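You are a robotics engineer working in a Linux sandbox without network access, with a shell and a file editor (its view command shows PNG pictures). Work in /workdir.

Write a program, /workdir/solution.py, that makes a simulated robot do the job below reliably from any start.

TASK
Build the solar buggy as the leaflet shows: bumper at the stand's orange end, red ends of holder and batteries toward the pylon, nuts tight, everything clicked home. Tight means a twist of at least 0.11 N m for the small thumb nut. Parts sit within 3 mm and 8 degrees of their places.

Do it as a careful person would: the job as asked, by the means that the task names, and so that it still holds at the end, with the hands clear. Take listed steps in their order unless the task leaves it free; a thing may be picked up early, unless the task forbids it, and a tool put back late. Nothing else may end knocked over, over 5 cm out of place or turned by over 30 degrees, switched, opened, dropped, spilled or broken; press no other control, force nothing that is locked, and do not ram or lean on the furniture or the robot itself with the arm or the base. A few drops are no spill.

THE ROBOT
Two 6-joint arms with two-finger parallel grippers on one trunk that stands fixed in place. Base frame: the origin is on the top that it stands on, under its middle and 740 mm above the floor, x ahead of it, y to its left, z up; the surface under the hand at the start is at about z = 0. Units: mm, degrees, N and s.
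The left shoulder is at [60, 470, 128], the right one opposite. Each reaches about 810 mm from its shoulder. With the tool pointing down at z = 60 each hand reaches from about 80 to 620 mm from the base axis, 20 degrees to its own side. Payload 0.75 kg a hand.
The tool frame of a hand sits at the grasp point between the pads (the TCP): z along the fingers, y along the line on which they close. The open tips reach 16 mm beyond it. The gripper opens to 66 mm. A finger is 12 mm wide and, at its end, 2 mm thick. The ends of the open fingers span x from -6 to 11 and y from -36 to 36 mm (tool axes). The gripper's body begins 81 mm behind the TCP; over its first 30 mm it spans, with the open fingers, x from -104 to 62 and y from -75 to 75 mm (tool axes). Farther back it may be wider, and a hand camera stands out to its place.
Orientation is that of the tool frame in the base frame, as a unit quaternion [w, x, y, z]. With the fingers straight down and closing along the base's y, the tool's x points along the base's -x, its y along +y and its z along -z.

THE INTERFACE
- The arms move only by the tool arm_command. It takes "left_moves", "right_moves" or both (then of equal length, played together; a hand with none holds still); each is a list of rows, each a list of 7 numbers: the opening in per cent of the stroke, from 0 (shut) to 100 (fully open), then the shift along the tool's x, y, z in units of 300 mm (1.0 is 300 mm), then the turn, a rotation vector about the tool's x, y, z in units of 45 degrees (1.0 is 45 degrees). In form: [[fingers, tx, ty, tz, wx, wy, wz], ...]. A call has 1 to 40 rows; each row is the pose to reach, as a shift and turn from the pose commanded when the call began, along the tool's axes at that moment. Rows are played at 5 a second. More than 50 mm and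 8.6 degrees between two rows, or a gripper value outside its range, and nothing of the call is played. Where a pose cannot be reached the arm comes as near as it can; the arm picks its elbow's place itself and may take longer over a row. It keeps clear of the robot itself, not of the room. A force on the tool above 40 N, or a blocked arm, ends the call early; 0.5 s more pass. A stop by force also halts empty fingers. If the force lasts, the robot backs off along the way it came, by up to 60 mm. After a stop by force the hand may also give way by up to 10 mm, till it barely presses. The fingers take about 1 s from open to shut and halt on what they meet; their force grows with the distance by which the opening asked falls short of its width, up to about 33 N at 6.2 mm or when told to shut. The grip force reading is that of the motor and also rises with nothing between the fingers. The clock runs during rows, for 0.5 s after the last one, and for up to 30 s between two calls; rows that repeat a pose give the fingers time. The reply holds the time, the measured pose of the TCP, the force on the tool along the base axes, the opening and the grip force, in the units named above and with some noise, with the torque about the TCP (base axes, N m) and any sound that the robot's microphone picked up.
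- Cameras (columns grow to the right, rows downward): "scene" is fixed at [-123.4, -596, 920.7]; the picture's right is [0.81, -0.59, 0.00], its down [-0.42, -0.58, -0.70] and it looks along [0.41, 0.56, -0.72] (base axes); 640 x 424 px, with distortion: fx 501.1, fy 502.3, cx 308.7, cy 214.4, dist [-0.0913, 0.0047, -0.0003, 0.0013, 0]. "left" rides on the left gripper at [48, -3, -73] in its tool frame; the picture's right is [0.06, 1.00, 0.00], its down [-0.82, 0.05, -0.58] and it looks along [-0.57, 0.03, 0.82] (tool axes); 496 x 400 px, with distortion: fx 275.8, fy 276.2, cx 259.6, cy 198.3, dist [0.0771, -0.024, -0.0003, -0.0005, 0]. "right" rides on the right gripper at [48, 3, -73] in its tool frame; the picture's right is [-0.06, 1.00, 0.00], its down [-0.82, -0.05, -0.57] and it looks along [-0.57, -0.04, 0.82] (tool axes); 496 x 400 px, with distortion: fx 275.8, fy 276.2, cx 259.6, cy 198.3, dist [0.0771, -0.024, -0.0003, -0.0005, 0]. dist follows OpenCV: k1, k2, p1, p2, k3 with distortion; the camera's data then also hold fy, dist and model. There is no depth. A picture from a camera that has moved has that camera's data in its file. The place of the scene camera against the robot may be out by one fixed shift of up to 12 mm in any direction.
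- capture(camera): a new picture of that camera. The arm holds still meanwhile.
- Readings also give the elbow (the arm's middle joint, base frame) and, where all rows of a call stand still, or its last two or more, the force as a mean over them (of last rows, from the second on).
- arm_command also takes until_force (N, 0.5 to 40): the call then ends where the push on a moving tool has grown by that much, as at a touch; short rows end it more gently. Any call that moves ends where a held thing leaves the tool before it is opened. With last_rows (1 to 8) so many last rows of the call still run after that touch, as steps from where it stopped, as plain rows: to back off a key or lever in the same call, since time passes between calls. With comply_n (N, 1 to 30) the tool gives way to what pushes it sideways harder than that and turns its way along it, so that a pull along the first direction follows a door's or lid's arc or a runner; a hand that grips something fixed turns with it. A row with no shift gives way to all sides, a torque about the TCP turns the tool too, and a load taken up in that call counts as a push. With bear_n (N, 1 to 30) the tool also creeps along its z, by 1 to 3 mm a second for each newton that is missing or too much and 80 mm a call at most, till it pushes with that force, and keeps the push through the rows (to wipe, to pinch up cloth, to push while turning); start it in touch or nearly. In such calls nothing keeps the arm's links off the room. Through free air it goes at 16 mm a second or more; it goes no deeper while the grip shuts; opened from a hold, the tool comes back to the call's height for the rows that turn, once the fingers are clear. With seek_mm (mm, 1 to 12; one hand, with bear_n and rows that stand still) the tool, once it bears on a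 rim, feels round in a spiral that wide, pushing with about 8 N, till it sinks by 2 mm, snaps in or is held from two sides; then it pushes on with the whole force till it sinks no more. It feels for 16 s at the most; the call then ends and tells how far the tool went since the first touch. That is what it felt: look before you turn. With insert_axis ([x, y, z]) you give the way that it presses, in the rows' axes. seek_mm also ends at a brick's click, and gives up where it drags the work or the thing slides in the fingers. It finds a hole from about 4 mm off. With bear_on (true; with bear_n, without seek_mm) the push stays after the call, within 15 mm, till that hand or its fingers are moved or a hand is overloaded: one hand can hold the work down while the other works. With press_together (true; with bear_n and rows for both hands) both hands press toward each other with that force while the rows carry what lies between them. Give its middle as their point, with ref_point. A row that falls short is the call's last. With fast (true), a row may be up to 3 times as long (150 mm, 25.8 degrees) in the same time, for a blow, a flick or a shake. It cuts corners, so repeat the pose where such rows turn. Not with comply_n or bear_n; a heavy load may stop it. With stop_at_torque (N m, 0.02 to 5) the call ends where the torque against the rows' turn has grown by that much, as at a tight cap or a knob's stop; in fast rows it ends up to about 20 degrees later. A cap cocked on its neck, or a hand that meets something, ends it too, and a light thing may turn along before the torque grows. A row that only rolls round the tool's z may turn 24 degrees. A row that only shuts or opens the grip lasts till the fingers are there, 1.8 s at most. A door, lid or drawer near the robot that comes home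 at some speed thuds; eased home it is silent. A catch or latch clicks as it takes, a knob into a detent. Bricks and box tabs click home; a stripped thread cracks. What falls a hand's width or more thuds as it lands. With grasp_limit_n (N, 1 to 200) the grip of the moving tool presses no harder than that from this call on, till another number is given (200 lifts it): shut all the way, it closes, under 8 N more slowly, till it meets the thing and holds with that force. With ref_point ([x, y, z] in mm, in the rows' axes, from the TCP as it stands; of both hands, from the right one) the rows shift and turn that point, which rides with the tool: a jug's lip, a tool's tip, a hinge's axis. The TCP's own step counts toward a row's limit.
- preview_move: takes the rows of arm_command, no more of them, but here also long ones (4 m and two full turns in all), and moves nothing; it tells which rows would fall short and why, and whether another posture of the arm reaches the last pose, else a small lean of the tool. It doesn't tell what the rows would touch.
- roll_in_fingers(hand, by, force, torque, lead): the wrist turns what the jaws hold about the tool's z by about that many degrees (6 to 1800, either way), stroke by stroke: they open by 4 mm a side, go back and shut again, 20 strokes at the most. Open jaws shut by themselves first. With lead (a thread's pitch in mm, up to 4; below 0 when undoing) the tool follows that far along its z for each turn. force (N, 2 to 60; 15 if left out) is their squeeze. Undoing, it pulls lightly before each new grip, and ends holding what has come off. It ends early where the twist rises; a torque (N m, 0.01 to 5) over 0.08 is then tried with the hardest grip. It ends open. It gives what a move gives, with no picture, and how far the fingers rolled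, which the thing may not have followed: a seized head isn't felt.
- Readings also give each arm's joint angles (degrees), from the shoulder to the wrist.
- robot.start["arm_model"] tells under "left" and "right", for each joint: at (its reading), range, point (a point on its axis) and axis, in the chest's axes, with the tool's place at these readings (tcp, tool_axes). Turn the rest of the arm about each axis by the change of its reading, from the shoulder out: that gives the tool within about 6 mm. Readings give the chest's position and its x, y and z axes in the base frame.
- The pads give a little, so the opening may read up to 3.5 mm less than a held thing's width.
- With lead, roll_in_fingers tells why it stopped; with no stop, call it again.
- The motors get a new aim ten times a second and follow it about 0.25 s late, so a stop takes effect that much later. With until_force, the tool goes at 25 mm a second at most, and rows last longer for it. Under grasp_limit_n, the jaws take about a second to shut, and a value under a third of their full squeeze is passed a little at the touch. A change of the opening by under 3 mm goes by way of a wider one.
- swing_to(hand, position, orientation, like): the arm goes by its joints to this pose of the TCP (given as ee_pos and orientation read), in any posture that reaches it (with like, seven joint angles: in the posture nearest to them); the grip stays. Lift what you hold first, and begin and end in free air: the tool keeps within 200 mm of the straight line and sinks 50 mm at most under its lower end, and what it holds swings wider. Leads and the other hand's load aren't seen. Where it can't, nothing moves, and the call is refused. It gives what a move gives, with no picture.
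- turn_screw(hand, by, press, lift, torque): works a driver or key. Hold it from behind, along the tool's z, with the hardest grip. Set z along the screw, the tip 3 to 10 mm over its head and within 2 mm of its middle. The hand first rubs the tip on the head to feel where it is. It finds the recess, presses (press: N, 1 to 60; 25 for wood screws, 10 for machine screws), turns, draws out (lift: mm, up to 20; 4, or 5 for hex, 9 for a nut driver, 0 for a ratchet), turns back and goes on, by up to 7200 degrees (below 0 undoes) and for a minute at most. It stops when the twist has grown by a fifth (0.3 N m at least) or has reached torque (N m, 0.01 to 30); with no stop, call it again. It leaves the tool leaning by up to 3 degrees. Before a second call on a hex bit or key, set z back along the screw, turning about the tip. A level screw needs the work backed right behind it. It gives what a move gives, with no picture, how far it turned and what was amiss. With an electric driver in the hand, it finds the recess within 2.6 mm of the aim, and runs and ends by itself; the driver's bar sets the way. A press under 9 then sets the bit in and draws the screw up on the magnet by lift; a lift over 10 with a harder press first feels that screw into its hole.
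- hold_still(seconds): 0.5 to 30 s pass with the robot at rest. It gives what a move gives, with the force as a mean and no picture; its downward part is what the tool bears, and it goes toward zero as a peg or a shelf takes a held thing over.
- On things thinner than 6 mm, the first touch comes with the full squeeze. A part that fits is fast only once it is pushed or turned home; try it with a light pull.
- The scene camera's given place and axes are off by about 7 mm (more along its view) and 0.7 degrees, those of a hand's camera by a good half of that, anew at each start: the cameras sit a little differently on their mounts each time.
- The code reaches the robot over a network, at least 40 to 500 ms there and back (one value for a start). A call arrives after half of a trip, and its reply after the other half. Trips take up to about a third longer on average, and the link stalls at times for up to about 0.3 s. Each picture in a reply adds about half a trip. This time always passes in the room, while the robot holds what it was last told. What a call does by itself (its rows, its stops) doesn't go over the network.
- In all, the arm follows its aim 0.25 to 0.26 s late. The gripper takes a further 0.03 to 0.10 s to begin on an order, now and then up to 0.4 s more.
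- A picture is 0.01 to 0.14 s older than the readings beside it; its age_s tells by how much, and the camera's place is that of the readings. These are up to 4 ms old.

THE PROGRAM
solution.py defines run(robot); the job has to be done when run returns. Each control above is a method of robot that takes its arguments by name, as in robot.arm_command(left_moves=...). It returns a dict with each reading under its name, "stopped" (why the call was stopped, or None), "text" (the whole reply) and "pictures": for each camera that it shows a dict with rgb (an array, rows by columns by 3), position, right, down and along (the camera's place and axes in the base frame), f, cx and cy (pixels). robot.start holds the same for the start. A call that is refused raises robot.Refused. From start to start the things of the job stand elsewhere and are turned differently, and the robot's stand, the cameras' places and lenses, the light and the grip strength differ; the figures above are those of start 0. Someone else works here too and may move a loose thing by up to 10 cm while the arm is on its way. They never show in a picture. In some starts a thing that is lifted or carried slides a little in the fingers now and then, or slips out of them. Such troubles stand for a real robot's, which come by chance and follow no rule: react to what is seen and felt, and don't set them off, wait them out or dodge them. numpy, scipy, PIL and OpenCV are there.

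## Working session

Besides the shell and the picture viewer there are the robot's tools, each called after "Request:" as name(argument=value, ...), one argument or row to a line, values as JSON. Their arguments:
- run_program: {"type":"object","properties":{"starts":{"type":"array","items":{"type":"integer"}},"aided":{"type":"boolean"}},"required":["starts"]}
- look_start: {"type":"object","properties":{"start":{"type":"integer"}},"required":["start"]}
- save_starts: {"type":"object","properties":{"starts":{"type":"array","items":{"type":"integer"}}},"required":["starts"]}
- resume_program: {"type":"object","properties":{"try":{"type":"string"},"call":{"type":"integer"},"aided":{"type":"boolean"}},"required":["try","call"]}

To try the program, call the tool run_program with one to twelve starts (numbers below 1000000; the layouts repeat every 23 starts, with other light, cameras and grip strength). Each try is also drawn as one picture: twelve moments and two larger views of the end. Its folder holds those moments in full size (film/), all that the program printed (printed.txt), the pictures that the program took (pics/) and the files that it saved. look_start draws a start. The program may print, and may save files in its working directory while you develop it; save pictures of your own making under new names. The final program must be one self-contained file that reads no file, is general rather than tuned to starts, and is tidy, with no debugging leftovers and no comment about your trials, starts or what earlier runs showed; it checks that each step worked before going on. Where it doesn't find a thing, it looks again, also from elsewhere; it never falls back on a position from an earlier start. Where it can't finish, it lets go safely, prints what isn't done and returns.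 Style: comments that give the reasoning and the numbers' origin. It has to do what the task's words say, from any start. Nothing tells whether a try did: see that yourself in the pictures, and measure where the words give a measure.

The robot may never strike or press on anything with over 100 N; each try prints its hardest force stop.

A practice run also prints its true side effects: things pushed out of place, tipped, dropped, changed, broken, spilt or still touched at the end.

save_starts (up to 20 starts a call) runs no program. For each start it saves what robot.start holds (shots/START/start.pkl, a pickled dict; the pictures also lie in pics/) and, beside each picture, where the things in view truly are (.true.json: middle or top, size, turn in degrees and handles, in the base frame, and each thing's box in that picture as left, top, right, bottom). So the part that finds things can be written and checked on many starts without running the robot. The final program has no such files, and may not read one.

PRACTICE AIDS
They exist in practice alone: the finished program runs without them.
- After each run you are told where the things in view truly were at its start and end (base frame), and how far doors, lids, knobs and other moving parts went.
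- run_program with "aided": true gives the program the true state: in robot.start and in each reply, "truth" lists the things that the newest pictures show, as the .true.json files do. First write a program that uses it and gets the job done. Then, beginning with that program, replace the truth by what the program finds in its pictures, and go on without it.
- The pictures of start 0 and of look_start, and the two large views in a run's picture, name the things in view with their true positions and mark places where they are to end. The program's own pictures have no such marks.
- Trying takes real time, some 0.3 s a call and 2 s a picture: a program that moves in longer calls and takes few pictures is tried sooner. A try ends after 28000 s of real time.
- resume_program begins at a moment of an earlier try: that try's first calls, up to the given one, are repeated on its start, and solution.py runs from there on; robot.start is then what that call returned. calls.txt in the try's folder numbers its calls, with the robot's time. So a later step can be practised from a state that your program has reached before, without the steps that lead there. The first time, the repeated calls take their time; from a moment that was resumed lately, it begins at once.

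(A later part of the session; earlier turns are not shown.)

```bash
cd /workdir; cat src/d_vision.py src/e_arm.py
```

```text
# -------------------------------------------------------------------- vision
# A thing is located by laying the edges of its solid on the edges in a hand
# camera's picture. All results are relative to that camera, so they don't
# suffer from the arm's own errors.


# Ranges of hue (degrees), vividness and brightness that the paints took in many lights.
COLOUR_RANGES = {
    "teal": ((190, 230), (0.25, 2), (20, 220)), "wood": ((55, 85), (0.13, 0.45), (90, 300)),
    "blue": ((238, 268), (0.33, 2), (25, 220)), "cell": ((236, 268), (0.16, 0.55), (25, 110)),
    "green": ((125, 180), (0.14, 2), (25, 230)), "orange": ((40, 62), (0.42, 2), (35, 240)),
    "pink": ((-8, 26), (0.17, 0.5), (40, 240)), "red": ((20, 39), (0.38, 2), (25, 200)),
    "slate": ((222, 272), (0.055, 0.17), (45, 175)), "yellow": ((64, 92), (0.45, 2), (35, 230)),
    "purple": ((280, 325), (0.25, 2), (15, 190)), "black": ((0, 360), (0, 0.14), (0, 78)),
    "shaded black": ((0, 360), (0, 0.14), (0, 38)), "white": ((0, 360), (0, 0.09), (0, 400)), "table": ((0, 360), (0, 0.04), (62, 400)),
}


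def finger_corners(gap, side):
    return np.array([(x, side * (gap / 2 + y), z) for z, x0, x1, thick in FINGER
                     for x in (x0, x1) for y in (0, thick)])


class View:
    """One picture, white balanced, with the fingers masked out."""

    def __init__(self, picture, gains, tool_in_camera, gap):
        self.focal = np.array([picture["f"], picture.get("fy", picture["f"])])
        self.centre = np.array([picture["cx"], picture["cy"]])
        self.lens = np.array(picture.get("dist", [0] * 5), float)
        rgb = picture["rgb"].astype(np.float32) * np.float32(gains)
        self.free = np.ones(rgb.shape[:2], np.uint8)
        for side in (-1, 1) if gap is not None else ():
            corners = self.pixels(apply(tool_in_camera, finger_corners(gap, side)))
            cv2.fillConvexPoly(self.free, cv2.convexHull(corners.round().astype(np.int32)), 0)
        self.free = cv2.erode(self.free, np.ones((7, 7), np.uint8), borderValue=0)
        features = rgb @ TO_FEATURES.T
        few = features[::4, ::4][self.free[::4, ::4] > 0]
        grey = np.hypot(few[:, 1], few[:, 2]) < 0.1 * few[:, 0]
        level = np.percentile(few[grey, 0] if grey.sum() > 100 else few[:, 0], 75)
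        self.features = features * np.float32(PAINTS["table"][0] / level)
        self._slopes, self._masks = {}, {}

    def matches(self, paint):
        """Mask of the pixels that could show this paint."""
        if paint not in self._masks:
            light, a, b = cv2.split(cv2.GaussianBlur(self.features, (0, 0), 1.5 if paint == "table" else 0.7))
            hue, vividness = np.degrees(np.arctan2(b, a)), np.hypot(a, b) / (light + 12)
            (hue_from, hue_to), (dull, vivid), (dark, bright) = COLOUR_RANGES[paint]
            if paint == "white":  # it differs from the grey table only by being brighter than its surroundings
                dark = 1.13 * cv2.medianBlur(np.clip(light, 0, 255).astype(np.uint8), 61)
            self._masks[paint] = (((hue - hue_from) % 360 <= hue_to - hue_from) & (vividness >= dull) & (vividness <= vivid)
                                  & (light >= dark) & (light <= bright) & (self.free > 0))
        return self._masks[paint]

    def pixels(self, points):
        flat = points[..., :2] / np.maximum(points[..., 2:], 1.0)
        x, y = flat[..., 0], flat[..., 1]
        k1, k2, p1, p2, _ = self.lens
        r2 = np.minimum(x * x + y * y, 2.0)
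        bent = flat * (1 + k1 * r2 + k2 * r2 * r2)[..., None]
        bent += np.stack([2 * p1 * x * y + p2 * (r2 + 2 * x * x), p1 * (r2 + 2 * y * y) + 2 * p2 * x * y], -1)
        return bent * self.focal + self.centre

    def rays(self, pixels):
        flat = (np.reshape(pixels, (-1, 1, 2)) - self.centre) / self.focal
        flat = cv2.undistortPoints(flat.astype(float), np.eye(3), self.lens)[:, 0]
        return unit(np.c_[flat, np.ones(len(flat))])

    @staticmethod
    def read(image, pixels):
        grid = np.float32(pixels).reshape(len(pixels), -1, 2)
        return cv2.remap(image, grid, None, cv2.INTER_LINEAR).reshape(pixels.shape[:-1] + image.shape[2:])

    @staticmethod
    def lies_on(mask, pixels):
        u, v = (np.clip(pixels[..., k] + 0.5, 0, mask.shape[1 - k] - 1).astype(int) for k in (0, 1))
        return mask[v, u] > 0

    def is_free(self, pixels):
        return self.lies_on(self.free, pixels)

    def slopes(self, blur):
        """Gradients of the features to the right and downward, per pixel."""
        if blur not in self._slopes:
            smooth = cv2.GaussianBlur(self.features, (0, 0), blur)
            self._slopes[blur] = [cv2.Scharr(smooth, -1, *d, scale=1 / 32) * self.free[..., None]
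                                  for d in ((1, 0), (0, 1))]
        return self._slopes[blur]


def cast(scene, rays):
    """First hits of the camera's rays on a list of (solid, pose in the camera)."""
    depth = np.full(len(rays), np.inf)
    paint, normal, owner = np.zeros(len(rays), int), np.zeros((len(rays), 3)), np.full(len(rays), -1)
    for k, (solid, t) in enumerate(scene):
        middle = apply(t, solid.middle)
        near = np.flatnonzero((rays @ middle) ** 2 >= middle @ middle - solid.radius ** 2)
        if len(near):
            d, p, n = solid.cast(inverse(t)[:3, 3], rays[near] @ t[:3, :3])
            closer = d < depth[near]
            near = near[closer]
            depth[near], paint[near], normal[near], owner[near] = d[closer], p[closer], n[closer] @ t[:3, :3].T, k
    return depth, paint, normal, owner


class Outline:
    """Short runs of edge that should show in a picture, and the step in colour across each."""

    def __init__(self, view, points, tangents, contrast, t):
        self.view, self.points, self.tangents, self.contrast = view, points, tangents, contrast
        self.place(t)

    def place(self, t):
        seen = apply(t, self.points)
        self.pixels = self.view.pixels(seen)
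        along = self.view.pixels(seen + 0.1 * self.tangents @ t[:3, :3].T) - self.pixels
        self.normals = unit(along[..., ::-1] * [-1, 1])

    @classmethod
    def of(cls, view, solid, t, others=(), spacing=3.0):
        eye = inverse(t)[:3, 3]
        distance = max(np.linalg.norm(solid.middle - eye) - 0.3 * solid.radius, 60)
        step = 2 ** (round(2 * math.log2(spacing * distance / view.focal[0])) / 2)
        points, tangents = (v.reshape(-1, 3, 3) for v in solid.edges(eye, step))
        out = cls(view, points, tangents, np.zeros((len(points), 3)), t)
        sight = unit(points[:, 1] - eye)
        out.keep(view.is_free(out.pixels).all(1) & (apply(t, points[:, 1])[:, 2] > 20)
                 & (np.abs((sight * tangents[:, 1]).sum(1)) < 0.97))
        if not len(out.points):
            return out
        # Two rays just beside each run tell whether it is hidden and what lies on its sides.
        sides = out.pixels[:, 1, None] + out.normals[:, 1, None] * np.array([[-0.6], [0.6]])
        rays = view.rays(sides)
        depth, paint, normal, owner = (v.reshape(len(sides), 2, -1) for v in cast([(solid, t), *others], rays))
        own = np.linalg.norm(out.points[:, 1] - eye, axis=1)
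        behind = (depth[..., 0] - own[:, None]) / (own[:, None] / view.focal[0])
        slack = 1.2 + 1.5 / np.maximum(np.abs((rays.reshape(normal.shape) * normal).sum(2)), 0.1)
        visible = (behind > -slack).all(1) & ((behind < slack) & (owner[..., 0] == 0)).any(1)
        # The purple propeller is smooth: the creases between its pieces aren't real.
        creased = ((normal[:, 0] * normal[:, 1]).sum(1) < 0.8) & (paint[:, 0, 0] != PAINT_INDEX["purple"])
        differs = (paint[:, 0, 0] != paint[:, 1, 0]) | creased
        out.contrast = PAINT_FEATURES[paint[:, 1, 0]] - PAINT_FEATURES[paint[:, 0, 0]]
        out.keep(visible & (differs | (behind > slack + 4).any(1)))
        return out

    def keep(self, chosen):
        for name in ("points", "tangents", "contrast", "pixels", "normals"):
            setattr(self, name, getattr(self, name)[chosen])

    def response(self, offsets, blur):
        """How well the picture's gradient answers each run when moved by (run, offset, 2) pixels."""
        where = self.pixels[:, :, None] + offsets[:, None]
        slope = sum((self.view.read(image, where) * np.float32(self.normals[:, :, None, k, None])).mean(1)
                    for k, image in enumerate(self.view.slopes(blur)))
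        colour = np.linalg.norm(self.contrast[:, 1:], axis=1)[:, None]
        hue_step = (slope[..., 1:] * self.contrast[:, None, 1:]).sum(2) / np.maximum(colour, 1)
        # Shading can turn round all but the large steps in brightness.
        light = np.where(np.abs(self.contrast[:, :1]) > 75, slope[..., 0] * np.sign(self.contrast[:, :1]),
                         np.abs(slope[..., 0]))
        coloured = hue_step + np.minimum(0.5 * np.abs(slope[..., 0]), np.maximum(hue_step, 0))
        return np.maximum(np.where(colour > 25, coloured, light), 0)

    def weights(self):
        """Edges between different paints show in any light; creases may not."""
        return np.where(np.abs(self.contrast).max(1) > 25, 1.0, 0.45)

    def best_shift(self, reach):
        """The shift of the whole outline, in pixels, that lays it on most edges; and its score."""
        grid = np.linspace(-1, 1, 2 * max(1, math.ceil(reach / 1.7)) + 1) * reach
        offsets = np.stack(np.meshgrid(grid, grid), -1).reshape(-1, 2)
        offsets = offsets[np.linalg.norm(offsets, axis=1) <= 1.1 * reach]
        answer = self.response(np.broadcast_to(offsets, (len(self.points),) + offsets.shape), 1.2)
        score = self.weights() @ (answer / (answer + 3)) / self.weights().sum()
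        score -= 0.02 * (offsets ** 2).sum(1) / reach ** 2
        return offsets[score.argmax()], score.max()

    def candidates(self, reach):
        """Edges found along each run's normal: offsets in pixels and strengths from 0 to 1."""
        steps = np.arange(-reach, reach + 0.1, 0.5)
        answer = self.response(self.normals[:, 1, None] * steps[:, None], 0.6)
        before, middle, after = answer[:, :-2], answer[:, 1:-1], answer[:, 2:]
        peak = (middle > before) & (middle >= after)
        offsets = steps[1:-1] + 0.25 * (before - after) / np.minimum(before - 2 * middle + after, -1e-6) * peak
        strength = middle ** 2 / (middle ** 2 + 6) * (middle / (answer.max(1, keepdims=True) + 1e-6)) ** 0.5
        return offsets, strength * peak

    def jacobian(self, t):
        """Pixels along each run's normal per twist of the thing."""
        point = self.points[:, 1]
        seen = apply(t, point)
        scaled = self.normals[:, 1] * self.view.focal / seen[:, 2:]
        push = np.c_[scaled, -(scaled * seen[:, :2]).sum(1) / seen[:, 2]] @ t[:3, :3]
        return np.c_[push, np.cross(point, push)]


class Fit:
    """A pose in the camera, what the picture alone knows of it, and how well it fits (0 to 1)."""

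    def __init__(self, t, information=np.zeros((6, 6)), quality=0.0, runs=0):
        self.pose, self.information, self.quality, self.runs = t, information, quality, runs
        self.likeness = quality


def align(outline, t, prior, covariance, widths):
    """Weighted least squares onto the nearest edges, with a capture width that shrinks."""
    stiffness = np.linalg.inv(covariance)
    outline.place(t)
    offsets, strength = outline.candidates(2 * widths[0] + 1)
    start = outline.pixels[:, 1], outline.normals[:, 1]
    for width in widths:
        miss = offsets - ((outline.pixels[:, 1] - start[0]) * start[1]).sum(1)[:, None]
        near = strength * np.exp(-0.5 * (miss / width) ** 2)
        total = near.sum(1)
        weight = outline.weights() * total / (total + 0.25)
        # Errors along one edge go together, so many runs count for less than their number.
        weight /= 0.5 ** 2 * max(1.0, weight.sum() / 40)
        rows = outline.jacobian(t)
        # Edges are seen about 0.12 mm out of place, so a thing's size tells its distance only so well.
        outward = outline.points[:, 1] - outline.points[:, 1].mean(0)
        swell = (rows[:, :3] * outward).sum(1) * 0.12 / (np.sqrt((outward ** 2).sum(1).mean()) + 1e-6)
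        weighted = rows.T * weight - np.outer(rows.T @ (weight * swell), weight * swell) / (1 + weight @ swell ** 2)
        information, pull = weighted @ rows, weighted @ ((near * miss).sum(1) / (total + 1e-9))
        t = twisted(t, np.linalg.solve(information + stiffness, pull + stiffness @ twist_between(t, prior)))
        outline.place(t)
    quality = outline.weights() @ near.max(1) / outline.weights().sum()
    return Fit(t, information, quality, len(near))


def slid(outline, t, covariance, reach):
    """The likeliest change of pose that slides the outline onto the most edges within reach pixels."""
    wanted = outline.normals[:, 1] @ outline.best_shift(reach)[0]
    rows = outline.jacobian(t)
    weighted = rows.T * 8 / len(rows)
    return twisted(t, np.linalg.solve(weighted @ rows + np.linalg.inv(covariance), weighted @ wanted))


def fit(view, solid, guess, covariance, reach=6.0, others=(), prior=None):
    """Locates a solid whose picture lies within reach pixels of the guess."""
    t, prior = guess, guess if prior is None else prior
    if reach > 2:
        outline = Outline.of(view, solid, t, others, 3.0)
        outline.keep(slice(None, None, 1 + len(outline.points) // 150))
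        if len(outline.points) < 5:
            return Fit(guess)
        t = slid(outline, t, covariance, reach)
    for widths in ((2.5, 2.5, 2, 2, 1.5, 1.5), (1.3, 1.1, 1, 0.9, 0.9)):
        outline = Outline.of(view, solid, t, others, 3.0 if widths[0] > 2 else 2.0)
        if len(outline.points) < 5:
            return Fit(guess)
        found = align(outline, t, prior, covariance, widths)
        t = found.pose
    return found


def fit_from_afar(view, solid, guess, covariance, reach):
    """For large things with many look-alike edges: the strong ones are matched first."""
    def strong_edges(t):
        outline = Outline.of(view, solid, t)
        outline.keep(outline.weights() > 0.9)
        outline.keep(slice(None, None, 1 + len(outline.points) // 150))
        return outline
    outline = strong_edges(guess)
    if len(outline.points) < 10:
        return Fit(guess)
    t = align(outline, slid(outline, guess, covariance, reach), guess, covariance, (7, 7, 6, 5, 4, 3)).pose
    return fit(view, solid, t, covariance, 0, prior=guess)


def finger_outline(view, gap, tool_in_camera):
    """The edges of both fingers that stand against the background: outer, tip and inner."""
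    points, tangents = [], []
    for side in (-1, 1):
        for a, b, runs in (((15.6, 17.0, -19), (8.8, 2.4, 15), 10), ((7.6, 0, 16), (-0.4, 0, 16), 3),
                           ((-2.1, 0.2, 14), (-17.6, 4.5, -29), 14)):
            a, b = ((np.array(p) + [0, gap / 2, 0]) * [1, side, 1] for p in (a, b))
            points.append(a + (np.arange(3 * runs) + 0.5)[:, None] / (3 * runs) * (b - a))
            tangents.append(np.tile(unit(b - a) * side, (3 * runs, 1)))
    points, tangents = (np.concatenate(v).reshape(-1, 3, 3) for v in (points, tangents))
    return Outline(view, points, tangents, np.tile([100.0, 0, 0], (len(points), 1)), tool_in_camera)


def calibrate_camera(pictures, given_mount, gap):
    """White balance from the grey table, and the camera's true place on the hand from the fingers."""
    colours = np.concatenate([p["rgb"][:140:3, ::3].reshape(-1, 3) for p in pictures]).astype(float) + 1
    colours = colours[colours.mean(1) > np.percentile(colours.mean(1), 30)]
    gains = 1 / np.median(colours / colours.mean(1)[:, None], 0)
    # Only the fingers stay in place from picture to picture, so only they stay sharp.
    blend = dict(pictures[0], rgb=np.percentile([p["rgb"] for p in pictures], 70, axis=0))
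    view, given = View(blend, gains, None, None), inverse(given_mount)
    fits = []
    for depth in (-12, -8, -4, 0, 4, 8, 12):
        t = shift(z=depth) @ given
        outline = finger_outline(view, gap, t)
        t = shift(*outline.best_shift(30)[0] * t[2, 3] / view.focal) @ t
        for widths in ((6, 6, 5, 4, 3), (2, 1.5, 1, 1, 0.9)):
            found = align(outline, t, given, spread(6, 0.3), widths)
            t = found.pose
        fits.append(found)
    best = max(fits, key=lambda f: f.quality)
    return gains, inverse(best.pose), best.quality


# ---------------------------------------------------------------------- arms

JOINTS = [0, 1, 3, 4, 5, 6]  # the third of the seven listed joints is rigid
DOWN = spin("y", 180)
STROKE = 66.0


class Trouble(Exception):
    """A step went wrong in a way that a fresh attempt may cure."""


class Arm:
    """Moves one arm to true poses, making up for its encoder offsets and its friction."""

    # What the cameras calibrate: six joint zeros, then twists of the foot and of the tool.
    ERROR_SIZES = np.r_[np.array([1.2, 1.0, 1.0, 3.0, 2.0, 3.0]) * DEG,
                        0.7, 0.7, 1.5, np.array([0.3, 0.3, 0.1]) * DEG,
                        0.7, 0.7, 1.0, np.array([0.25, 0.25, 0.3]) * DEG]

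    def __init__(self, robot, name):
        self.robot, self.name = robot, name
        self.side = 1 if name == "left" else -1
        start, model = robot.start, robot.start["arm_model"][name]
        chest = pose(start["chest position"], np.array(start["chest axes"]).T)
        self.zero = np.array(model["at"])[JOINTS] * DEG
        self.limits = np.array(model["range"])[JOINTS] * DEG
        self.points = apply(chest, np.array(model["point"])[JOINTS])
        self.axes = unit(np.array(model["axis"])[JOINTS] @ chest[:3, :3].T)
        self.home = chest @ pose(model["tcp"], Rotation.from_matrix(np.array(model["tool_axes"]).T).as_matrix())
        self.foot = pose(self.points[1])
        self._home_angles, (hinge, forearm, along) = self._angles(self.home)
        self._senses = np.sign((self.axes * [(0, 0, 1), hinge, hinge, forearm, hinge, along]).sum(1))
        self.errors = np.zeros(18)
        self.opening = STROKE
        self.take(start)
        given = start["pictures"][name]
        axes = Rotation.from_matrix(np.array([given["right"], given["down"], given["along"]], float).T).as_matrix()
        self.mount, self.gains = inverse(self.chain(self.q)[0]) @ pose(given["position"], axes), np.ones(3)
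        self.sounds = ""
        self.assume_at_rest()

    def chain(self, q):
        """Pose of the tool as the motors see it, and its twist per radian of each joint."""
        t, points, axes = np.eye(4), [], []
        for point, axis, angle in zip(self.points, self.axes, q - self.zero):
            points.append(apply(t, point))
            axes.append(t[:3, :3] @ axis)
            r = turn(axis * angle)
            t = t @ pose(point - r @ point, r)
        t = t @ self.home
        return t, np.vstack([(np.cross(axes, t[:3, 3] - points) @ t[:3, :3]).T, (axes @ t[:3, :3]).T])

    def _invert(self, target, q):
        for _ in range(40):
            t, rows = self.chain(q)
            step = np.linalg.lstsq(rows, twist_between(t, target), rcond=None)[0]
            q = q + step * min(1.0, 0.5 / (np.abs(step).max() + 1e-12))
            if np.abs(step).max() < 1e-4:
                return q
        return None

    def _foot_error(self):
        return twisted(self.foot, self.errors[6:12]) @ inverse(self.foot)

    def tool(self, q=None):
        """The true pose of the tool."""
        q = self.q if q is None else q
        return twisted(self._foot_error() @ self.chain(q + self.errors[:6])[0], self.errors[12:])

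    def error_rows(self, q):
        """Twist of the tool per calibration number."""
        t, rows = self.chain(q + self.errors[:6])
        return np.hstack([rows, carry_twist(inverse(self.foot) @ t), np.eye(6)])

    def _angles(self, tools):
        """Joint angles in closed form (elbow up, wrist unflipped), each in its own sense and from its own zero."""
        wrist = tools[..., :3, :3] @ apply(inverse(self.home), self.points[4]) + tools[..., :3, 3] - self.points[1]
        upper, fore = np.linalg.norm(self.points[2] - self.points[1]), np.linalg.norm(self.points[4] - self.points[2])
        swing, span = np.arctan2(wrist[..., 1], wrist[..., 0]), np.linalg.norm(wrist, axis=-1)
        bend = np.arccos(np.clip((span ** 2 - upper ** 2 - fore ** 2) / (2 * upper * fore), -1, 1))
        rise = np.arcsin(wrist[..., 2] / span) + np.arctan2(fore * np.sin(bend), upper + fore * np.cos(bend))
        hinge = np.stack([-np.sin(swing), np.cos(swing), 0 * swing], -1)
        forearm = np.stack([np.cos(swing) * np.cos(rise - bend), np.sin(swing) * np.cos(rise - bend), np.sin(rise - bend)], -1)
        under, y, z = np.cross(hinge, forearm), tools[..., :3, 1], tools[..., :3, 2]
        twist = np.arctan2((z * hinge).sum(-1), (z * under).sum(-1))
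        pivot = np.cos(twist)[..., None] * hinge - np.sin(twist)[..., None] * under
        roll = np.arctan2((np.cross(pivot, y) * z).sum(-1), (pivot * y).sum(-1))
        angles = np.stack([swing, -rise, bend, twist, np.arccos(np.clip((z * forearm).sum(-1), -1, 1)), roll], -1)
        return angles, (hinge, forearm, z)

    def roughly(self, targets):
        """Joint readings for one pose or many, good to about a degree."""
        angles = self._angles(inverse(self._foot_error()) @ targets)[0]
        q = self.zero + self._senses * (angles - self._home_angles) - self.errors[:6]
        return (q + math.pi) % (2 * math.pi) - math.pi

    def solve(self, target, near=None):
        """Joint readings that truly give this pose, or None."""
        wanted = inverse(self._foot_error()) @ target @ inverse(twisted(np.eye(4), self.errors[12:]))
        q = self._invert(wanted, (self.roughly(target) if near is None else near) + self.errors[:6])
        return None if q is None else q - self.errors[:6]

    def margin(self, q):
        """Degrees to the nearest joint limit. A nearly straight elbow or wrist counts as one."""
        if q is None:
            return -1.0
        low = np.maximum(self.limits[:, 0], np.array([-180, -180, 32, -140, 10, -180]) * DEG)
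        high = np.minimum(self.limits[:, 1], np.array([180, 180, 150, 140, 180, 180]) * DEG)
        return np.minimum(q - low, high - q).min(-1) / DEG - 4

    def take(self, reply):
        """Keeps the readings. Joint angles come in steps of 0.1 degree; the pose reading refines them."""
        w, x, y, z = reply[self.name + "_orientation"]
        read = pose(reply[self.name + "_ee_pos"], Rotation.from_quat([x, y, z, w]).as_matrix())
        rough = np.array(reply[self.name + "_joint angles"])[JOINTS] * DEG
        t, rows = self.chain(rough)
        weighted = rows.T @ np.linalg.inv(spread(0.1, 0.06))
        self.q = rough + np.linalg.solve(weighted @ rows + np.eye(6) / (0.03 * DEG) ** 2,
                                         weighted @ twist_between(t, read))
        self.gap = reply[self.name + "_finger_gap"]
        self.force = np.array(reply[self.name + "_force"])

    def lead(self, q, sliding):
        """How far each joint's command runs ahead of it while it slides forward (+1) or back (-1).

        Measured on the free arm: the shoulder's friction and sag grow with the reach."""
        reach = np.linalg.norm((self.chain(q)[0][:3, 3] - self.points[1])[:2]) / 500
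        friction = np.array([0.11, 0.1 + 0.8 * reach, 0.3, 0.12, 0.08, 0.17])
        return (np.array([0, -1.1 * reach, -0.4, 0, 0, 0]) + friction * sliding) * DEG

    def assume_at_rest(self):
        """After the robot has moved the command by itself, it is taken to balance the arm."""
        self.sliding = np.zeros(6)
        self.aim = self.q + self.lead(self.q, self.sliding)

    def send(self, targets, **options):
        """One call. The targets are poses relative to the commanded pose at its start."""
        rows = [[100 * self.opening / STROKE, *t[:3, 3] / 300, *rotvec(t) / (45 * DEG)] for t in targets]
        reply = self.robot.arm_command(**{self.name + "_moves": [[float(v) for v in row] for row in rows]}, **options)
        self.take(reply)
        self.sounds += str(reply.get("heard") or "")
        if reply["stopped"]:  # a stop sets the command to the measured pose
            self.sliding, self.aim = np.zeros(6), self.q.copy()
        return reply

    def play(self, path, rest=2, touching=False, **options):
        """Runs through joint positions, one a row, taking up each joint's friction where it turns round."""
        path, last = list(path) + [path[-1]] * rest, self.q
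        while True:
            base, targets = inverse(self.chain(self.aim)[0]), [np.eye(4)]
            while path and len(targets) <= 36:
                q = path.pop(0)
                turned = np.abs(q - last) > 0.1 * DEG
                self.sliding, last = np.where(turned, np.sign(q - last), self.sliding), np.where(turned, q, last)
                self.aim = q + self.lead(q, self.sliding)
                step = twist_between(targets[-1], base @ self.chain(self.aim)[0])
                # A row may span 50 mm and 8.6 degrees.
                parts = 1 + int(max(np.linalg.norm(step[:3]) / 48, np.linalg.norm(step[3:]) / (8.4 * DEG)))
                targets += [twisted(targets[-1], step * (k + 1) / parts) for k in range(parts)]
            reply = self.send(targets[1:41], **options)
            if reply["stopped"]:
                raise Trouble(reply["stopped"])
            if not path:
                if not touching:
                    self.aim = self.q + np.clip(self.aim - self.q, self.lead(self.q, -1.5), self.lead(self.q, 1.5))
                return

    def glide(self, q, **options):
        """To a joint position, easing in and out so that the soft joints don't overshoot."""
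        marks = [self.chain(self.q + (q - self.q) * k / 4)[0] for k in range(5)]
        steps = np.array([twist_between(a, b) for a, b in zip(marks, marks[1:])])
        length = max(np.linalg.norm(steps[:, :3], axis=1).sum() / 40, np.linalg.norm(steps[:, 3:], axis=1).sum() / (7.5 * DEG))
        self.play([self.q + (q - self.q) * share for share in eased(length)], **options)

    def straight(self, start, target, speed):
        """Joint positions along a straight way to a true pose, up to speed mm apart."""
        here = self.tool(start)
        whole = twist_between(here, target)
        path = [start]
        for share in eased(max(np.linalg.norm(whole[:3]) / speed, np.linalg.norm(whole[3:]) / (6 * DEG))):
            path.append(self.solve(twisted(here, whole * share), path[-1]))
            if path[-1] is None or self.margin(path[-1]) < min(-3.0, self.margin(start) - 0.5):
                raise Trouble("a straight move leaves the %s arm's reach" % self.name)
        return path[1:]

    def line(self, target, speed=20.0, **options):
        self.play(self.straight(self.q, target, speed), **options)

    def settle(self, target, way=(0, 0, -1), within=0.4, tries=6):
        """Comes to rest at the target, heading along way.

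        The joints stick and slip, so small corrections miss. Each one is therefore made with a
        run-up that has all joints sliding in the same sense every time."""
        goal = self.solve(target, self.q)
        back = self.solve(shift(*-8 * np.array(way)) @ target, self.q)
        if goal is None or back is None:
            raise Trouble("a pose is beyond the %s arm's reach" % self.name)
        sense = np.where(np.abs(goal - back) > 0.15 * DEG, np.sign(goal - back), 1)
        run_up = sense * np.maximum(np.abs(goal - back), np.array([0.4, 0.4, 0.6, 0.5, 0.6, 0.6]) * DEG)
        for attempt in range(tries):
            start = [self.q + (goal - run_up - self.q) * share for share in (0.5, 1, 1)]
            self.play(start + [goal - run_up * share for share in (0.75, 0.5, 0.3, 0.15, 0.05, 0)])
            expected = self.q + self.lead(self.q, sense)
            self.aim += (expected - self.aim) * (1.0, 0.7, 0.5)[min(attempt, 2)]
            off = self.tool()[:3, 3] - target[:3, 3]
            along = off @ way
            if np.linalg.norm(off - along * np.array(way)) < within * (1 + 0.15 * attempt) and abs(along) < 1.5:
                return

    def bear(self, force, way, rows=8, seek=None):
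        """Pushes along way (in the base frame); with seek it feels so many mm around for a hole."""
        options = {"seek_mm": seek, "insert_axis": [float(v) for v in self.tool()[:3, :3].T @ way]} if seek else {}
        reply = self.send([np.eye(4)] * rows, bear_n=force, **options)
        self.assume_at_rest()
        return reply

    def relax(self):
        """Gives way to all sides, so that the arm doesn't spring when the fingers open."""
        self.send([np.eye(4)] * 8, comply_n=1)
        self.assume_at_rest()

    def grip(self, opening, **options):
        self.opening = float(np.clip(opening, 0, STROKE))
        return self.send([np.eye(4)] * 3, **options)


def eased(length):
    """Shares of a way that is so many full rows long, with slower rows at both ends."""
    count = math.ceil(length + 2)
    speeds = np.minimum(np.minimum(np.arange(1, count + 1) / 2, np.arange(count, 0, -1) / 3), 1)
    return np.cumsum(speeds) / speeds.sum()
```

```bash
cd /workdir; cat src/f_world.py
```

```text
# --------------------------------------------------------------------- world
# Where things lie and how the arms are out of true is worked out together, from
# all pictures that show things at rest.

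FLAT = [0, 1, 5]  # the parts of a twist that are free on the table: x, y and heading
SHOT_SPREAD = spread(1.0, 0.3)  # what is left of an arm's error once it is calibrated


class Thing:
    """Something of a kind at a pose in the base frame; rest is how it lies on the table."""

    def __init__(self, kind, t, rest=None):
        self.kind, self.solid, self.pose, self.rest = kind, kind.solid, t, rest or kind.rests[0]

    def centre(self):
        return apply(self.pose, self.solid.middle)


def level_spread(t, mm, degrees, height=1.5, lean=0.5):
    """Covariance of the twist of a thing at t that is free mainly along the table."""
    turned = carry_twist(pose(axes=t[:3, :3]))
    return turned @ spread([mm, mm, height], [lean, lean, degrees]) @ turned.T


class Shot:
    """A hand camera's picture, with the joint angles that it was taken at."""

    def __init__(self, arm, q, gap, picture):
        self.arm, self.q, self.gap = arm, q, gap
        self.view = View(picture, arm.gains, inverse(arm.mount), gap)
        self.twist = np.zeros(6)
        self.sightings = []

    def tool(self):
        return twisted(self.arm.tool(self.q), self.twist)

    def camera(self):
        return self.tool() @ self.arm.mount

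    def project(self, points):
        """Pixels of points in the base frame, and which of them are in view."""
        seen = apply(inverse(self.camera()), points)
        pixels = self.view.pixels(seen)
        return pixels, self.view.is_free(pixels) & (np.abs(seen[..., :2]).max(-1) < 1.1 * seen[..., 2])

    def share_in_view(self, thing):
        corners = apply(thing.pose, (thing.solid.corners + 0.2 * thing.solid.middle) / 1.2)
        return self.project(corners)[1].mean()

    def scene(self, things, near=None):
        """The things as seen from this camera; with near, only those in line with that one."""
        to_camera = inverse(self.camera())

        def overlaps(a, b):
            to_a, to_b = apply(to_camera, a.centre()), apply(to_camera, b.centre())
            sizes = a.solid.radius / np.linalg.norm(to_a) + b.solid.radius / np.linalg.norm(to_b)
            return a is not b and angle_between(to_a, to_b) * DEG < 1.2 * sizes
        return [(thing.solid, to_camera @ thing.pose) for thing in things if near is None or overlaps(thing, near)]

    def covered(self, things, margin=2):
        """Mask of the pixels that these things take up."""
        mask = np.zeros_like(self.view.free)
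        for solid, t in self.scene(things):
            for corners in apply(t, solid.corners).reshape(-1, 8, 3):
                if corners[:, 2].min() > 10:
                    cv2.fillConvexPoly(mask, cv2.convexHull(self.view.pixels(corners).round().astype(np.int32)), 1)
        return cv2.dilate(mask, np.ones((2 * margin + 1,) * 2, np.uint8)) > 0

    def on_plane(self, pixels, z):
        """Where the pixels' rays meet the level plane at z, and the area there that each covers."""
        camera, rays = self.camera(), self.view.rays(pixels)
        down = np.maximum(-(rays @ camera[2, :3]), 0.05)
        reach = (camera[2, 3] - z) / down
        return apply(camera, rays * reach[:, None]), (reach / self.view.focal[0]) ** 2 * rays[:, 2] ** 3 / down

    def window(self, solid, t, margin=3, most=900):
        """An even sample of the free pixels around a solid."""
        corners = self.view.pixels(apply(t, solid.corners))
        low = np.maximum(corners.min(0) - margin, 0).astype(int)
        high = np.minimum(corners.max(0) + margin, self.view.free.shape[::-1]).astype(int)
        step = max(1, math.ceil(math.sqrt(np.prod(np.maximum(high - low, 0)) / most)))
        v, u = (k.ravel() for k in np.mgrid[low[1]:max(high[1], low[1]):step, low[0]:max(high[0], low[0]):step])
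        free = self.view.free[v, u] > 0
        return u[free], v[free]

    def colour_match(self, kind, t, others=()):
        """How well the kind's paints at t (in the camera) cover the pixels of their colours, 0 to 1."""
        u, v = self.window(kind.solid, t, 4)
        if not len(u):
            return 0.0
        _, paint, _, owner = cast([(kind.solid, t), *others], self.view.rays(np.c_[u, v]))
        both = either = 0
        for name in kind.colours:
            drawn, seen = (owner == 0) & (paint == PAINT_INDEX[name]), self.view.matches(name)[v, u] & (owner <= 0)
            both, either = both + (drawn & seen).sum(), either + (drawn | seen).sum()
        return both / (either + 1)

    def sight(self, thing, others, mm=3.0, degrees=3.0):
        """Fits a thing that lies within some mm and degrees of its pose."""
        t, scene = inverse(self.camera()) @ thing.pose, self.scene(others, thing)
        reach = min(1.5 + 2 * mm * self.view.focal[0] / np.linalg.norm(apply(t, thing.solid.middle)), 16)
        found = fit(self.view, thing.solid, t, level_spread(thing.pose, mm, degrees), reach, scene)
        found.likeness = found.quality * self.colour_match(thing.kind, found.pose, scene) ** 0.5
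        return found


@functools.lru_cache(None)
def key_face(kind, rest):
    """Middle and area of the key paint as seen from straight above."""
    corners, step = apply(rest.pose, kind.solid.corners), max(0.5, kind.solid.radius / 40)
    x, y = np.meshgrid(*(np.arange(corners[:, k].min() + step / 2, corners[:, k].max(), step) for k in (0, 1)))
    eye = np.array([0, 0, 5000.0])
    rays = unit(np.c_[x.ravel(), y.ravel(), 0 * x.ravel()] - eye)
    depth, paint, _ = kind.solid.cast(apply(inverse(rest.pose), eye), rays @ rest.pose[:3, :3])
    keyed = np.isfinite(depth) & (paint == PAINT_INDEX[rest.key])
    return (eye + rays[keyed] * depth[keyed, None]).mean(0), keyed.sum() * step ** 2


def on_the_table(point):
    """The part of the table that the arms can reach."""
    return 30 < point[0] < 740 and abs(point[1]) < 620


def guesses(shot, kind, rest, mask, within=on_the_table):
    """For each patch in a mask of the key paint: (overlap, thing) for poses that would cover it, best first."""
    joined = cv2.morphologyEx(mask.astype(np.uint8), cv2.MORPH_CLOSE, np.ones((3, 3), np.uint8))
    count, labels, stats, _ = cv2.connectedComponentsWithStats(joined)
    middle, area = key_face(kind, rest)
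    to_camera = inverse(shot.camera())
    for label in range(1, count):
        if stats[label, 4] < 8:
            continue
        v, u = np.nonzero(labels == label)
        thinning = 1 + len(u) // 500
        points, cover = shot.on_plane(np.c_[u, v][::thinning], middle[2])
        centre = cover @ points / cover.sum()
        if not 0.3 < cover.sum() * thinning / area < 3 + 60 * middle[2] / area or not within(centre):
            continue
        if kind.solid.radius > 55:
            x, y = np.linalg.eigh(np.cov(points[:, :2].T, aweights=cover))[1][:, 1]
            yaws = math.degrees(math.atan2(y, x)) + np.arange(0, rest.symmetry, 90 if kind is AXLE else 180)
        else:
            yaws = np.arange(0, rest.symmetry or 1, 18)
        found = []
        for yaw in yaws:
            t = on_table(*centre[:2], yaw) @ shift(-middle[0], -middle[1]) @ rest.pose
            overlap = 0
            for _ in range(4 if kind.solid.radius > 100 else 2):
                u, v = shot.window(kind.solid, to_camera @ t, 6, 500)
                if not len(u):
                    break
                depth, paint, _, _ = cast([(kind.solid, to_camera @ t)], shot.view.rays(np.c_[u, v]))
                drawn = np.isfinite(depth) & (paint == PAINT_INDEX[rest.key])
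                if not drawn.any():
                    break
                overlap = (drawn & mask[v, u]).sum() / (drawn | (labels[v, u] == label)).sum()
                there, cover = shot.on_plane(np.c_[u, v][drawn], centre[2])
                t = shift(*centre - cover @ there / cover.sum()) @ t
            found.append((overlap * (0.5 + shot.colour_match(kind, to_camera @ t)) / 1.5, Thing(kind, t, rest)))
        yield sorted(found, key=lambda pair: -pair[0])


def laid_down(thing, t):
    """The thing at the pose on the table that is nearest to t."""
    level = t @ inverse(thing.rest.pose)
    return Thing(thing.kind, on_table(level[0, 3], level[1, 3], heading(level)) @ thing.rest.pose, thing.rest)


def adjust(arms, shots, rounds=4):
    """Least squares over the arms' errors, the sighted things' places and each picture's own small error."""
    shots = [shot for shot in shots if shot.sightings]
    things = list(dict.fromkeys(thing for shot in shots for thing, _ in shot.sightings))
    first_thing = 18 * len(arms)
    size = first_thing + 3 * len(things)
    for round_number in range(rounds):
        stiffness = np.r_[np.tile(Arm.ERROR_SIZES ** -2.0, len(arms)), np.tile([1e-4, 1e-4, 1.0], len(things))]
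        normal, pull = np.diag(stiffness), np.zeros(size)
        pull[:first_thing] = -stiffness[:first_thing] * np.concatenate([arm.errors for arm in arms])
        eliminated = []
        for shot in shots:
            tool, arm_rows = shot.tool(), shot.arm.error_rows(shot.q)
            own = np.linalg.inv(SHOT_SPREAD)
            own_pull, mixed = -own @ shot.twist, np.zeros((6, size))
            for thing, found in shot.sightings:
                expected = inverse(tool @ shot.arm.mount) @ thing.pose
                seen = thing.kind.nearest_twin(found.pose, expected)
                change = carry_twist(inverse(found.pose) @ seen)
                weight = np.linalg.inv(change @ np.linalg.inv(found.information + 1e-6 * np.eye(6)) @ change.T + spread(0.15, 0.1))
                miss = twist_between(expected, seen)
                if round_number:
                    weight /= 1 + miss @ weight @ miss / 12
                by_tool, rows = -carry_twist(inverse(tool) @ thing.pose), np.zeros((6, size))
                rows[:, 18 * arms.index(shot.arm):][:, :18] = by_tool @ arm_rows
                rows[:, first_thing + 3 * things.index(thing):][:, :3] = carry_twist(thing.rest.pose)[:, FLAT]
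                normal += rows.T @ weight @ rows
                pull += rows.T @ weight @ miss
                own += by_tool.T @ weight @ by_tool
                own_pull += by_tool.T @ weight @ miss
                mixed += by_tool.T @ weight @ rows
            eliminated.append(np.linalg.solve(own, np.c_[own_pull, mixed]))
            pull -= mixed.T @ eliminated[-1][:, 0]
            normal -= mixed.T @ eliminated[-1][:, 1:]
        step = np.linalg.solve(normal, pull)
        for k, arm in enumerate(arms):
            arm.errors = arm.errors + step[18 * k:][:18]
        for k, thing in enumerate(things):
            x, y, yaw = step[first_thing + 3 * k:][:3]
            thing.pose = thing.pose @ inverse(thing.rest.pose) @ on_table(x, y, yaw / DEG) @ thing.rest.pose
        for shot, solved in zip(shots, eliminated):
            shot.twist = shot.twist + solved[:, 0] - solved[:, 1:] @ step


def find_landmark(shots, kind):
    """Finds the stand or the chassis while the arms' errors are still unknown; notes the sightings."""
    sightings = []
    for shot in shots:
        for options in guesses(shot, kind, kind.rests[0], shot.view.matches(kind.rests[0].key)):
            if options[0][0] > 0.45:
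                found = max((fit_from_afar(shot.view, kind.solid, inverse(shot.camera()) @ thing.pose, spread(10, 3), 12)
                             for _, thing in options), key=lambda f: f.quality)
                if found.quality > 0.55:
                    sightings.append((shot, found))
    if not sightings:
        return None
    shot, best = max(sightings, key=lambda pair: pair[1].quality ** 3 * pair[1].runs)
    thing = laid_down(Thing(kind, np.eye(4)), shot.camera() @ best.pose)
    for shot, found in sightings:
        off = twist_between(thing.pose, shot.camera() @ found.pose)
        if np.linalg.norm(off[:3]) < 90 and abs(off[5]) < 25 * DEG:
            shot.sightings.append((thing, found))
    return thing


def clear_views(shots, thing, others, most):
    """The pictures that show the thing best: near, whole and not hidden behind the others."""
    ranked = []
    for shot in shots:
        share = shot.share_in_view(thing)
        if share > 0.3:
            middle = apply(inverse(shot.camera()), thing.centre())
            distance = np.linalg.norm(middle)
            hidden = cast(shot.scene(others, thing), unit(middle)[None])[0][0] < distance - thing.solid.radius
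            if distance < 600 and not hidden:
                ranked.append((share ** 2 / distance, shot))
    return [shot for _, shot in sorted(ranked, key=lambda pair: -pair[0])[:most]]


def find(shots, kind, known, rests, within=on_the_table):
    """Candidates for a part among what the known things don't explain: (likeness, thing), best first."""
    seeds = []
    for shot in shots:
        ignored = shot.covered(known)
        for rest in rests:
            # A black part in a shadow stands out only by being darker still.
            for paint in (rest.key, "shaded black") if rest.key == "black" else (rest.key,):
                for options in guesses(shot, kind, rest, shot.view.matches(paint) & ~ignored, within):
                    seeds += [(overlap * shot.share_in_view(thing), shot, thing) for overlap, thing in options[:3] if overlap > 0.2]
    candidates, tried = [], []
    for _, shot, thing in sorted(seeds, key=lambda seed: -seed[0]):
        def close(other, mm, degrees):
            off = twist_between(thing.pose, kind.nearest_twin(other.pose, thing.pose))
            return np.linalg.norm(off[:3]) < mm and np.linalg.norm(off[3:]) < degrees * DEG
        if sum(close(other, 15, 360) for other in tried) >= 6 or len(tried) >= 30 or any(
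                close(other, 8, 25) and likeness > 0.6 for likeness, other in candidates):
            continue
        tried.append(thing)
        found = shot.sight(thing, known, 3, 12)
        if found.likeness > 0.3:
            thing = laid_down(thing, shot.camera() @ found.pose)
            views = [other for other in clear_views(shots, thing, known, 5) if other is not shot][:4]
            likenesses = [found.likeness] + [other.sight(thing, known, 4, 4).likeness for other in views]
            # Shadows or fingers may spoil a view or two.
            candidates.append((np.mean(sorted(likenesses)[-3:]) * (1 - 0.15 / len(likenesses)), thing))
    distinct = []
    for likeness, thing in sorted(candidates, key=lambda pair: -pair[0]):
        if all(np.linalg.norm(other.centre() - thing.centre()) > min(kind.solid.high - kind.solid.low) for _, other in distinct):
            distinct.append((likeness, thing))
    return distinct


def resight(shots, things, others, mm):
    """Notes the things' sightings afresh in the pictures that show them best."""
    for thing in things:
        for shot in shots:
            shot.sightings = [pair for pair in shot.sightings if pair[0] is not thing]
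        large = thing.solid.radius > 100
        for shot in clear_views(shots, thing, others, 16 if large else 7):
            found = shot.sight(thing, others, mm, 1 if large else 3)
            if found.quality > 0.5 and found.runs >= (60 if large else 10):
                shot.sightings.append((thing, found))


# ----------------------------------------------------------------- obstacles

GRID = 3.0
GRID_X, GRID_Y = np.meshgrid(np.arange(30, 800, GRID), np.arange(-700, 760, GRID), indexing="ij")


def votes(shots, masks, points):
    """In how many pictures each point falls on the mask."""
    count = np.zeros(len(points))
    for shot, mask in zip(shots, masks):
        pixels, in_view = shot.project(points)
        count += in_view & View.lies_on(mask, pixels)
    return count


def find_leaflets(shots):
    """A leaflet stands where the table looks warm, like paper; its sheet leans back from the front edge."""
    floor = np.stack([GRID_X, GRID_Y, 0 * GRID_X], -1)
    warmth, total = 0 * GRID_X, 0 * GRID_X + 1e-9
    for shot in shots:
        pixels, in_view = shot.project(floor)
        light, a, b = shot.view.read(cv2.GaussianBlur(shot.view.features, (0, 0), 1.0), pixels).transpose(2, 0, 1)
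        weight = (in_view & (light > 60) & (np.hypot(a, b) < 0.14 * light)) / ((floor - shot.camera()[:3, 3]) ** 2).sum(-1)
        warmth, total = warmth + weight * (0.34 * a + 0.94 * b) / (light + 12), total + weight
    # Paper's warmth is about 0.04 and the table's 0.
    foot = cv2.morphologyEx(np.uint8(warmth > 0.022 * total), cv2.MORPH_OPEN, np.ones((3, 3)))
    _, labels, stats, _ = cv2.connectedComponentsWithStats(cv2.morphologyEx(foot, cv2.MORPH_CLOSE, np.ones((3, 3))))
    leaflets = []
    for label in np.flatnonzero(stats[1:, 4] * GRID ** 2 > 12000) + 1:
        cells = np.c_[GRID_X[labels == label], GRID_Y[labels == label]]
        # The front edge is the line facing the robot with most cells right behind it and fewest before it.
        options = []
        for yaw in np.arange(-8, 8.1, 0.5):
            depth = cells @ spin("z", yaw)[:2, 0]
            options += [(((depth >= front) & (depth < front + 15)).sum() - 2 * ((depth < front) & (depth > front - 15)).sum(), yaw, front)
                        for front in depth.min() + np.arange(0, 90, 1.5)]
        _, yaw, front = max(options)
        depth, side = (cells @ spin("z", yaw)[:2, :2]).T
        ends = np.percentile(side[(depth > front) & (depth < front + 60)], [0.5, 99.5])
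        if front > 400:
            leaflets.append(Thing(leaflet(ends[1] - ends[0] + 6), spin("z", yaw) @ shift(front - 1.5, ends.mean())))
    return leaflets


def clutter(shots, known):
    """Heights of whatever else stands on the table: all that no picture shows to be bare table or air."""
    covers = [shot.covered(known, 3) for shot in shots]
    bare = [cv2.erode(shot.view.matches("table").astype(np.uint8), np.ones((3, 3))) for shot in shots]
    solid = [~(shot.view.matches("table") | cover) for shot, cover in zip(shots, covers)]
    heights, cells = np.zeros(GRID_X.size), np.arange(GRID_X.size)
    for z in range(2, 90, 6):
        points = np.c_[GRID_X.ravel()[cells], GRID_Y.ravel()[cells], 0 * cells + z]
        cells = cells[(votes(shots, bare, points) == 0) & (votes(shots, solid, points) >= 2)]
        heights[cells] = z + 4
    heights = heights.reshape(GRID_X.shape).astype(np.float32)
    # Shadows at the foot of known things aren't clutter.
    cells = np.c_[GRID_X[heights > 0], GRID_Y[heights > 0], 0 * GRID_X[heights > 0] + 3]
    nearest = np.min([thing.solid.distance(apply(inverse(thing.pose), cells)) for thing in known], 0)
    heights[heights > 0] *= nearest > 6
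    return cv2.morphologyEx(heights, cv2.MORPH_OPEN, np.ones((2, 2)))
```

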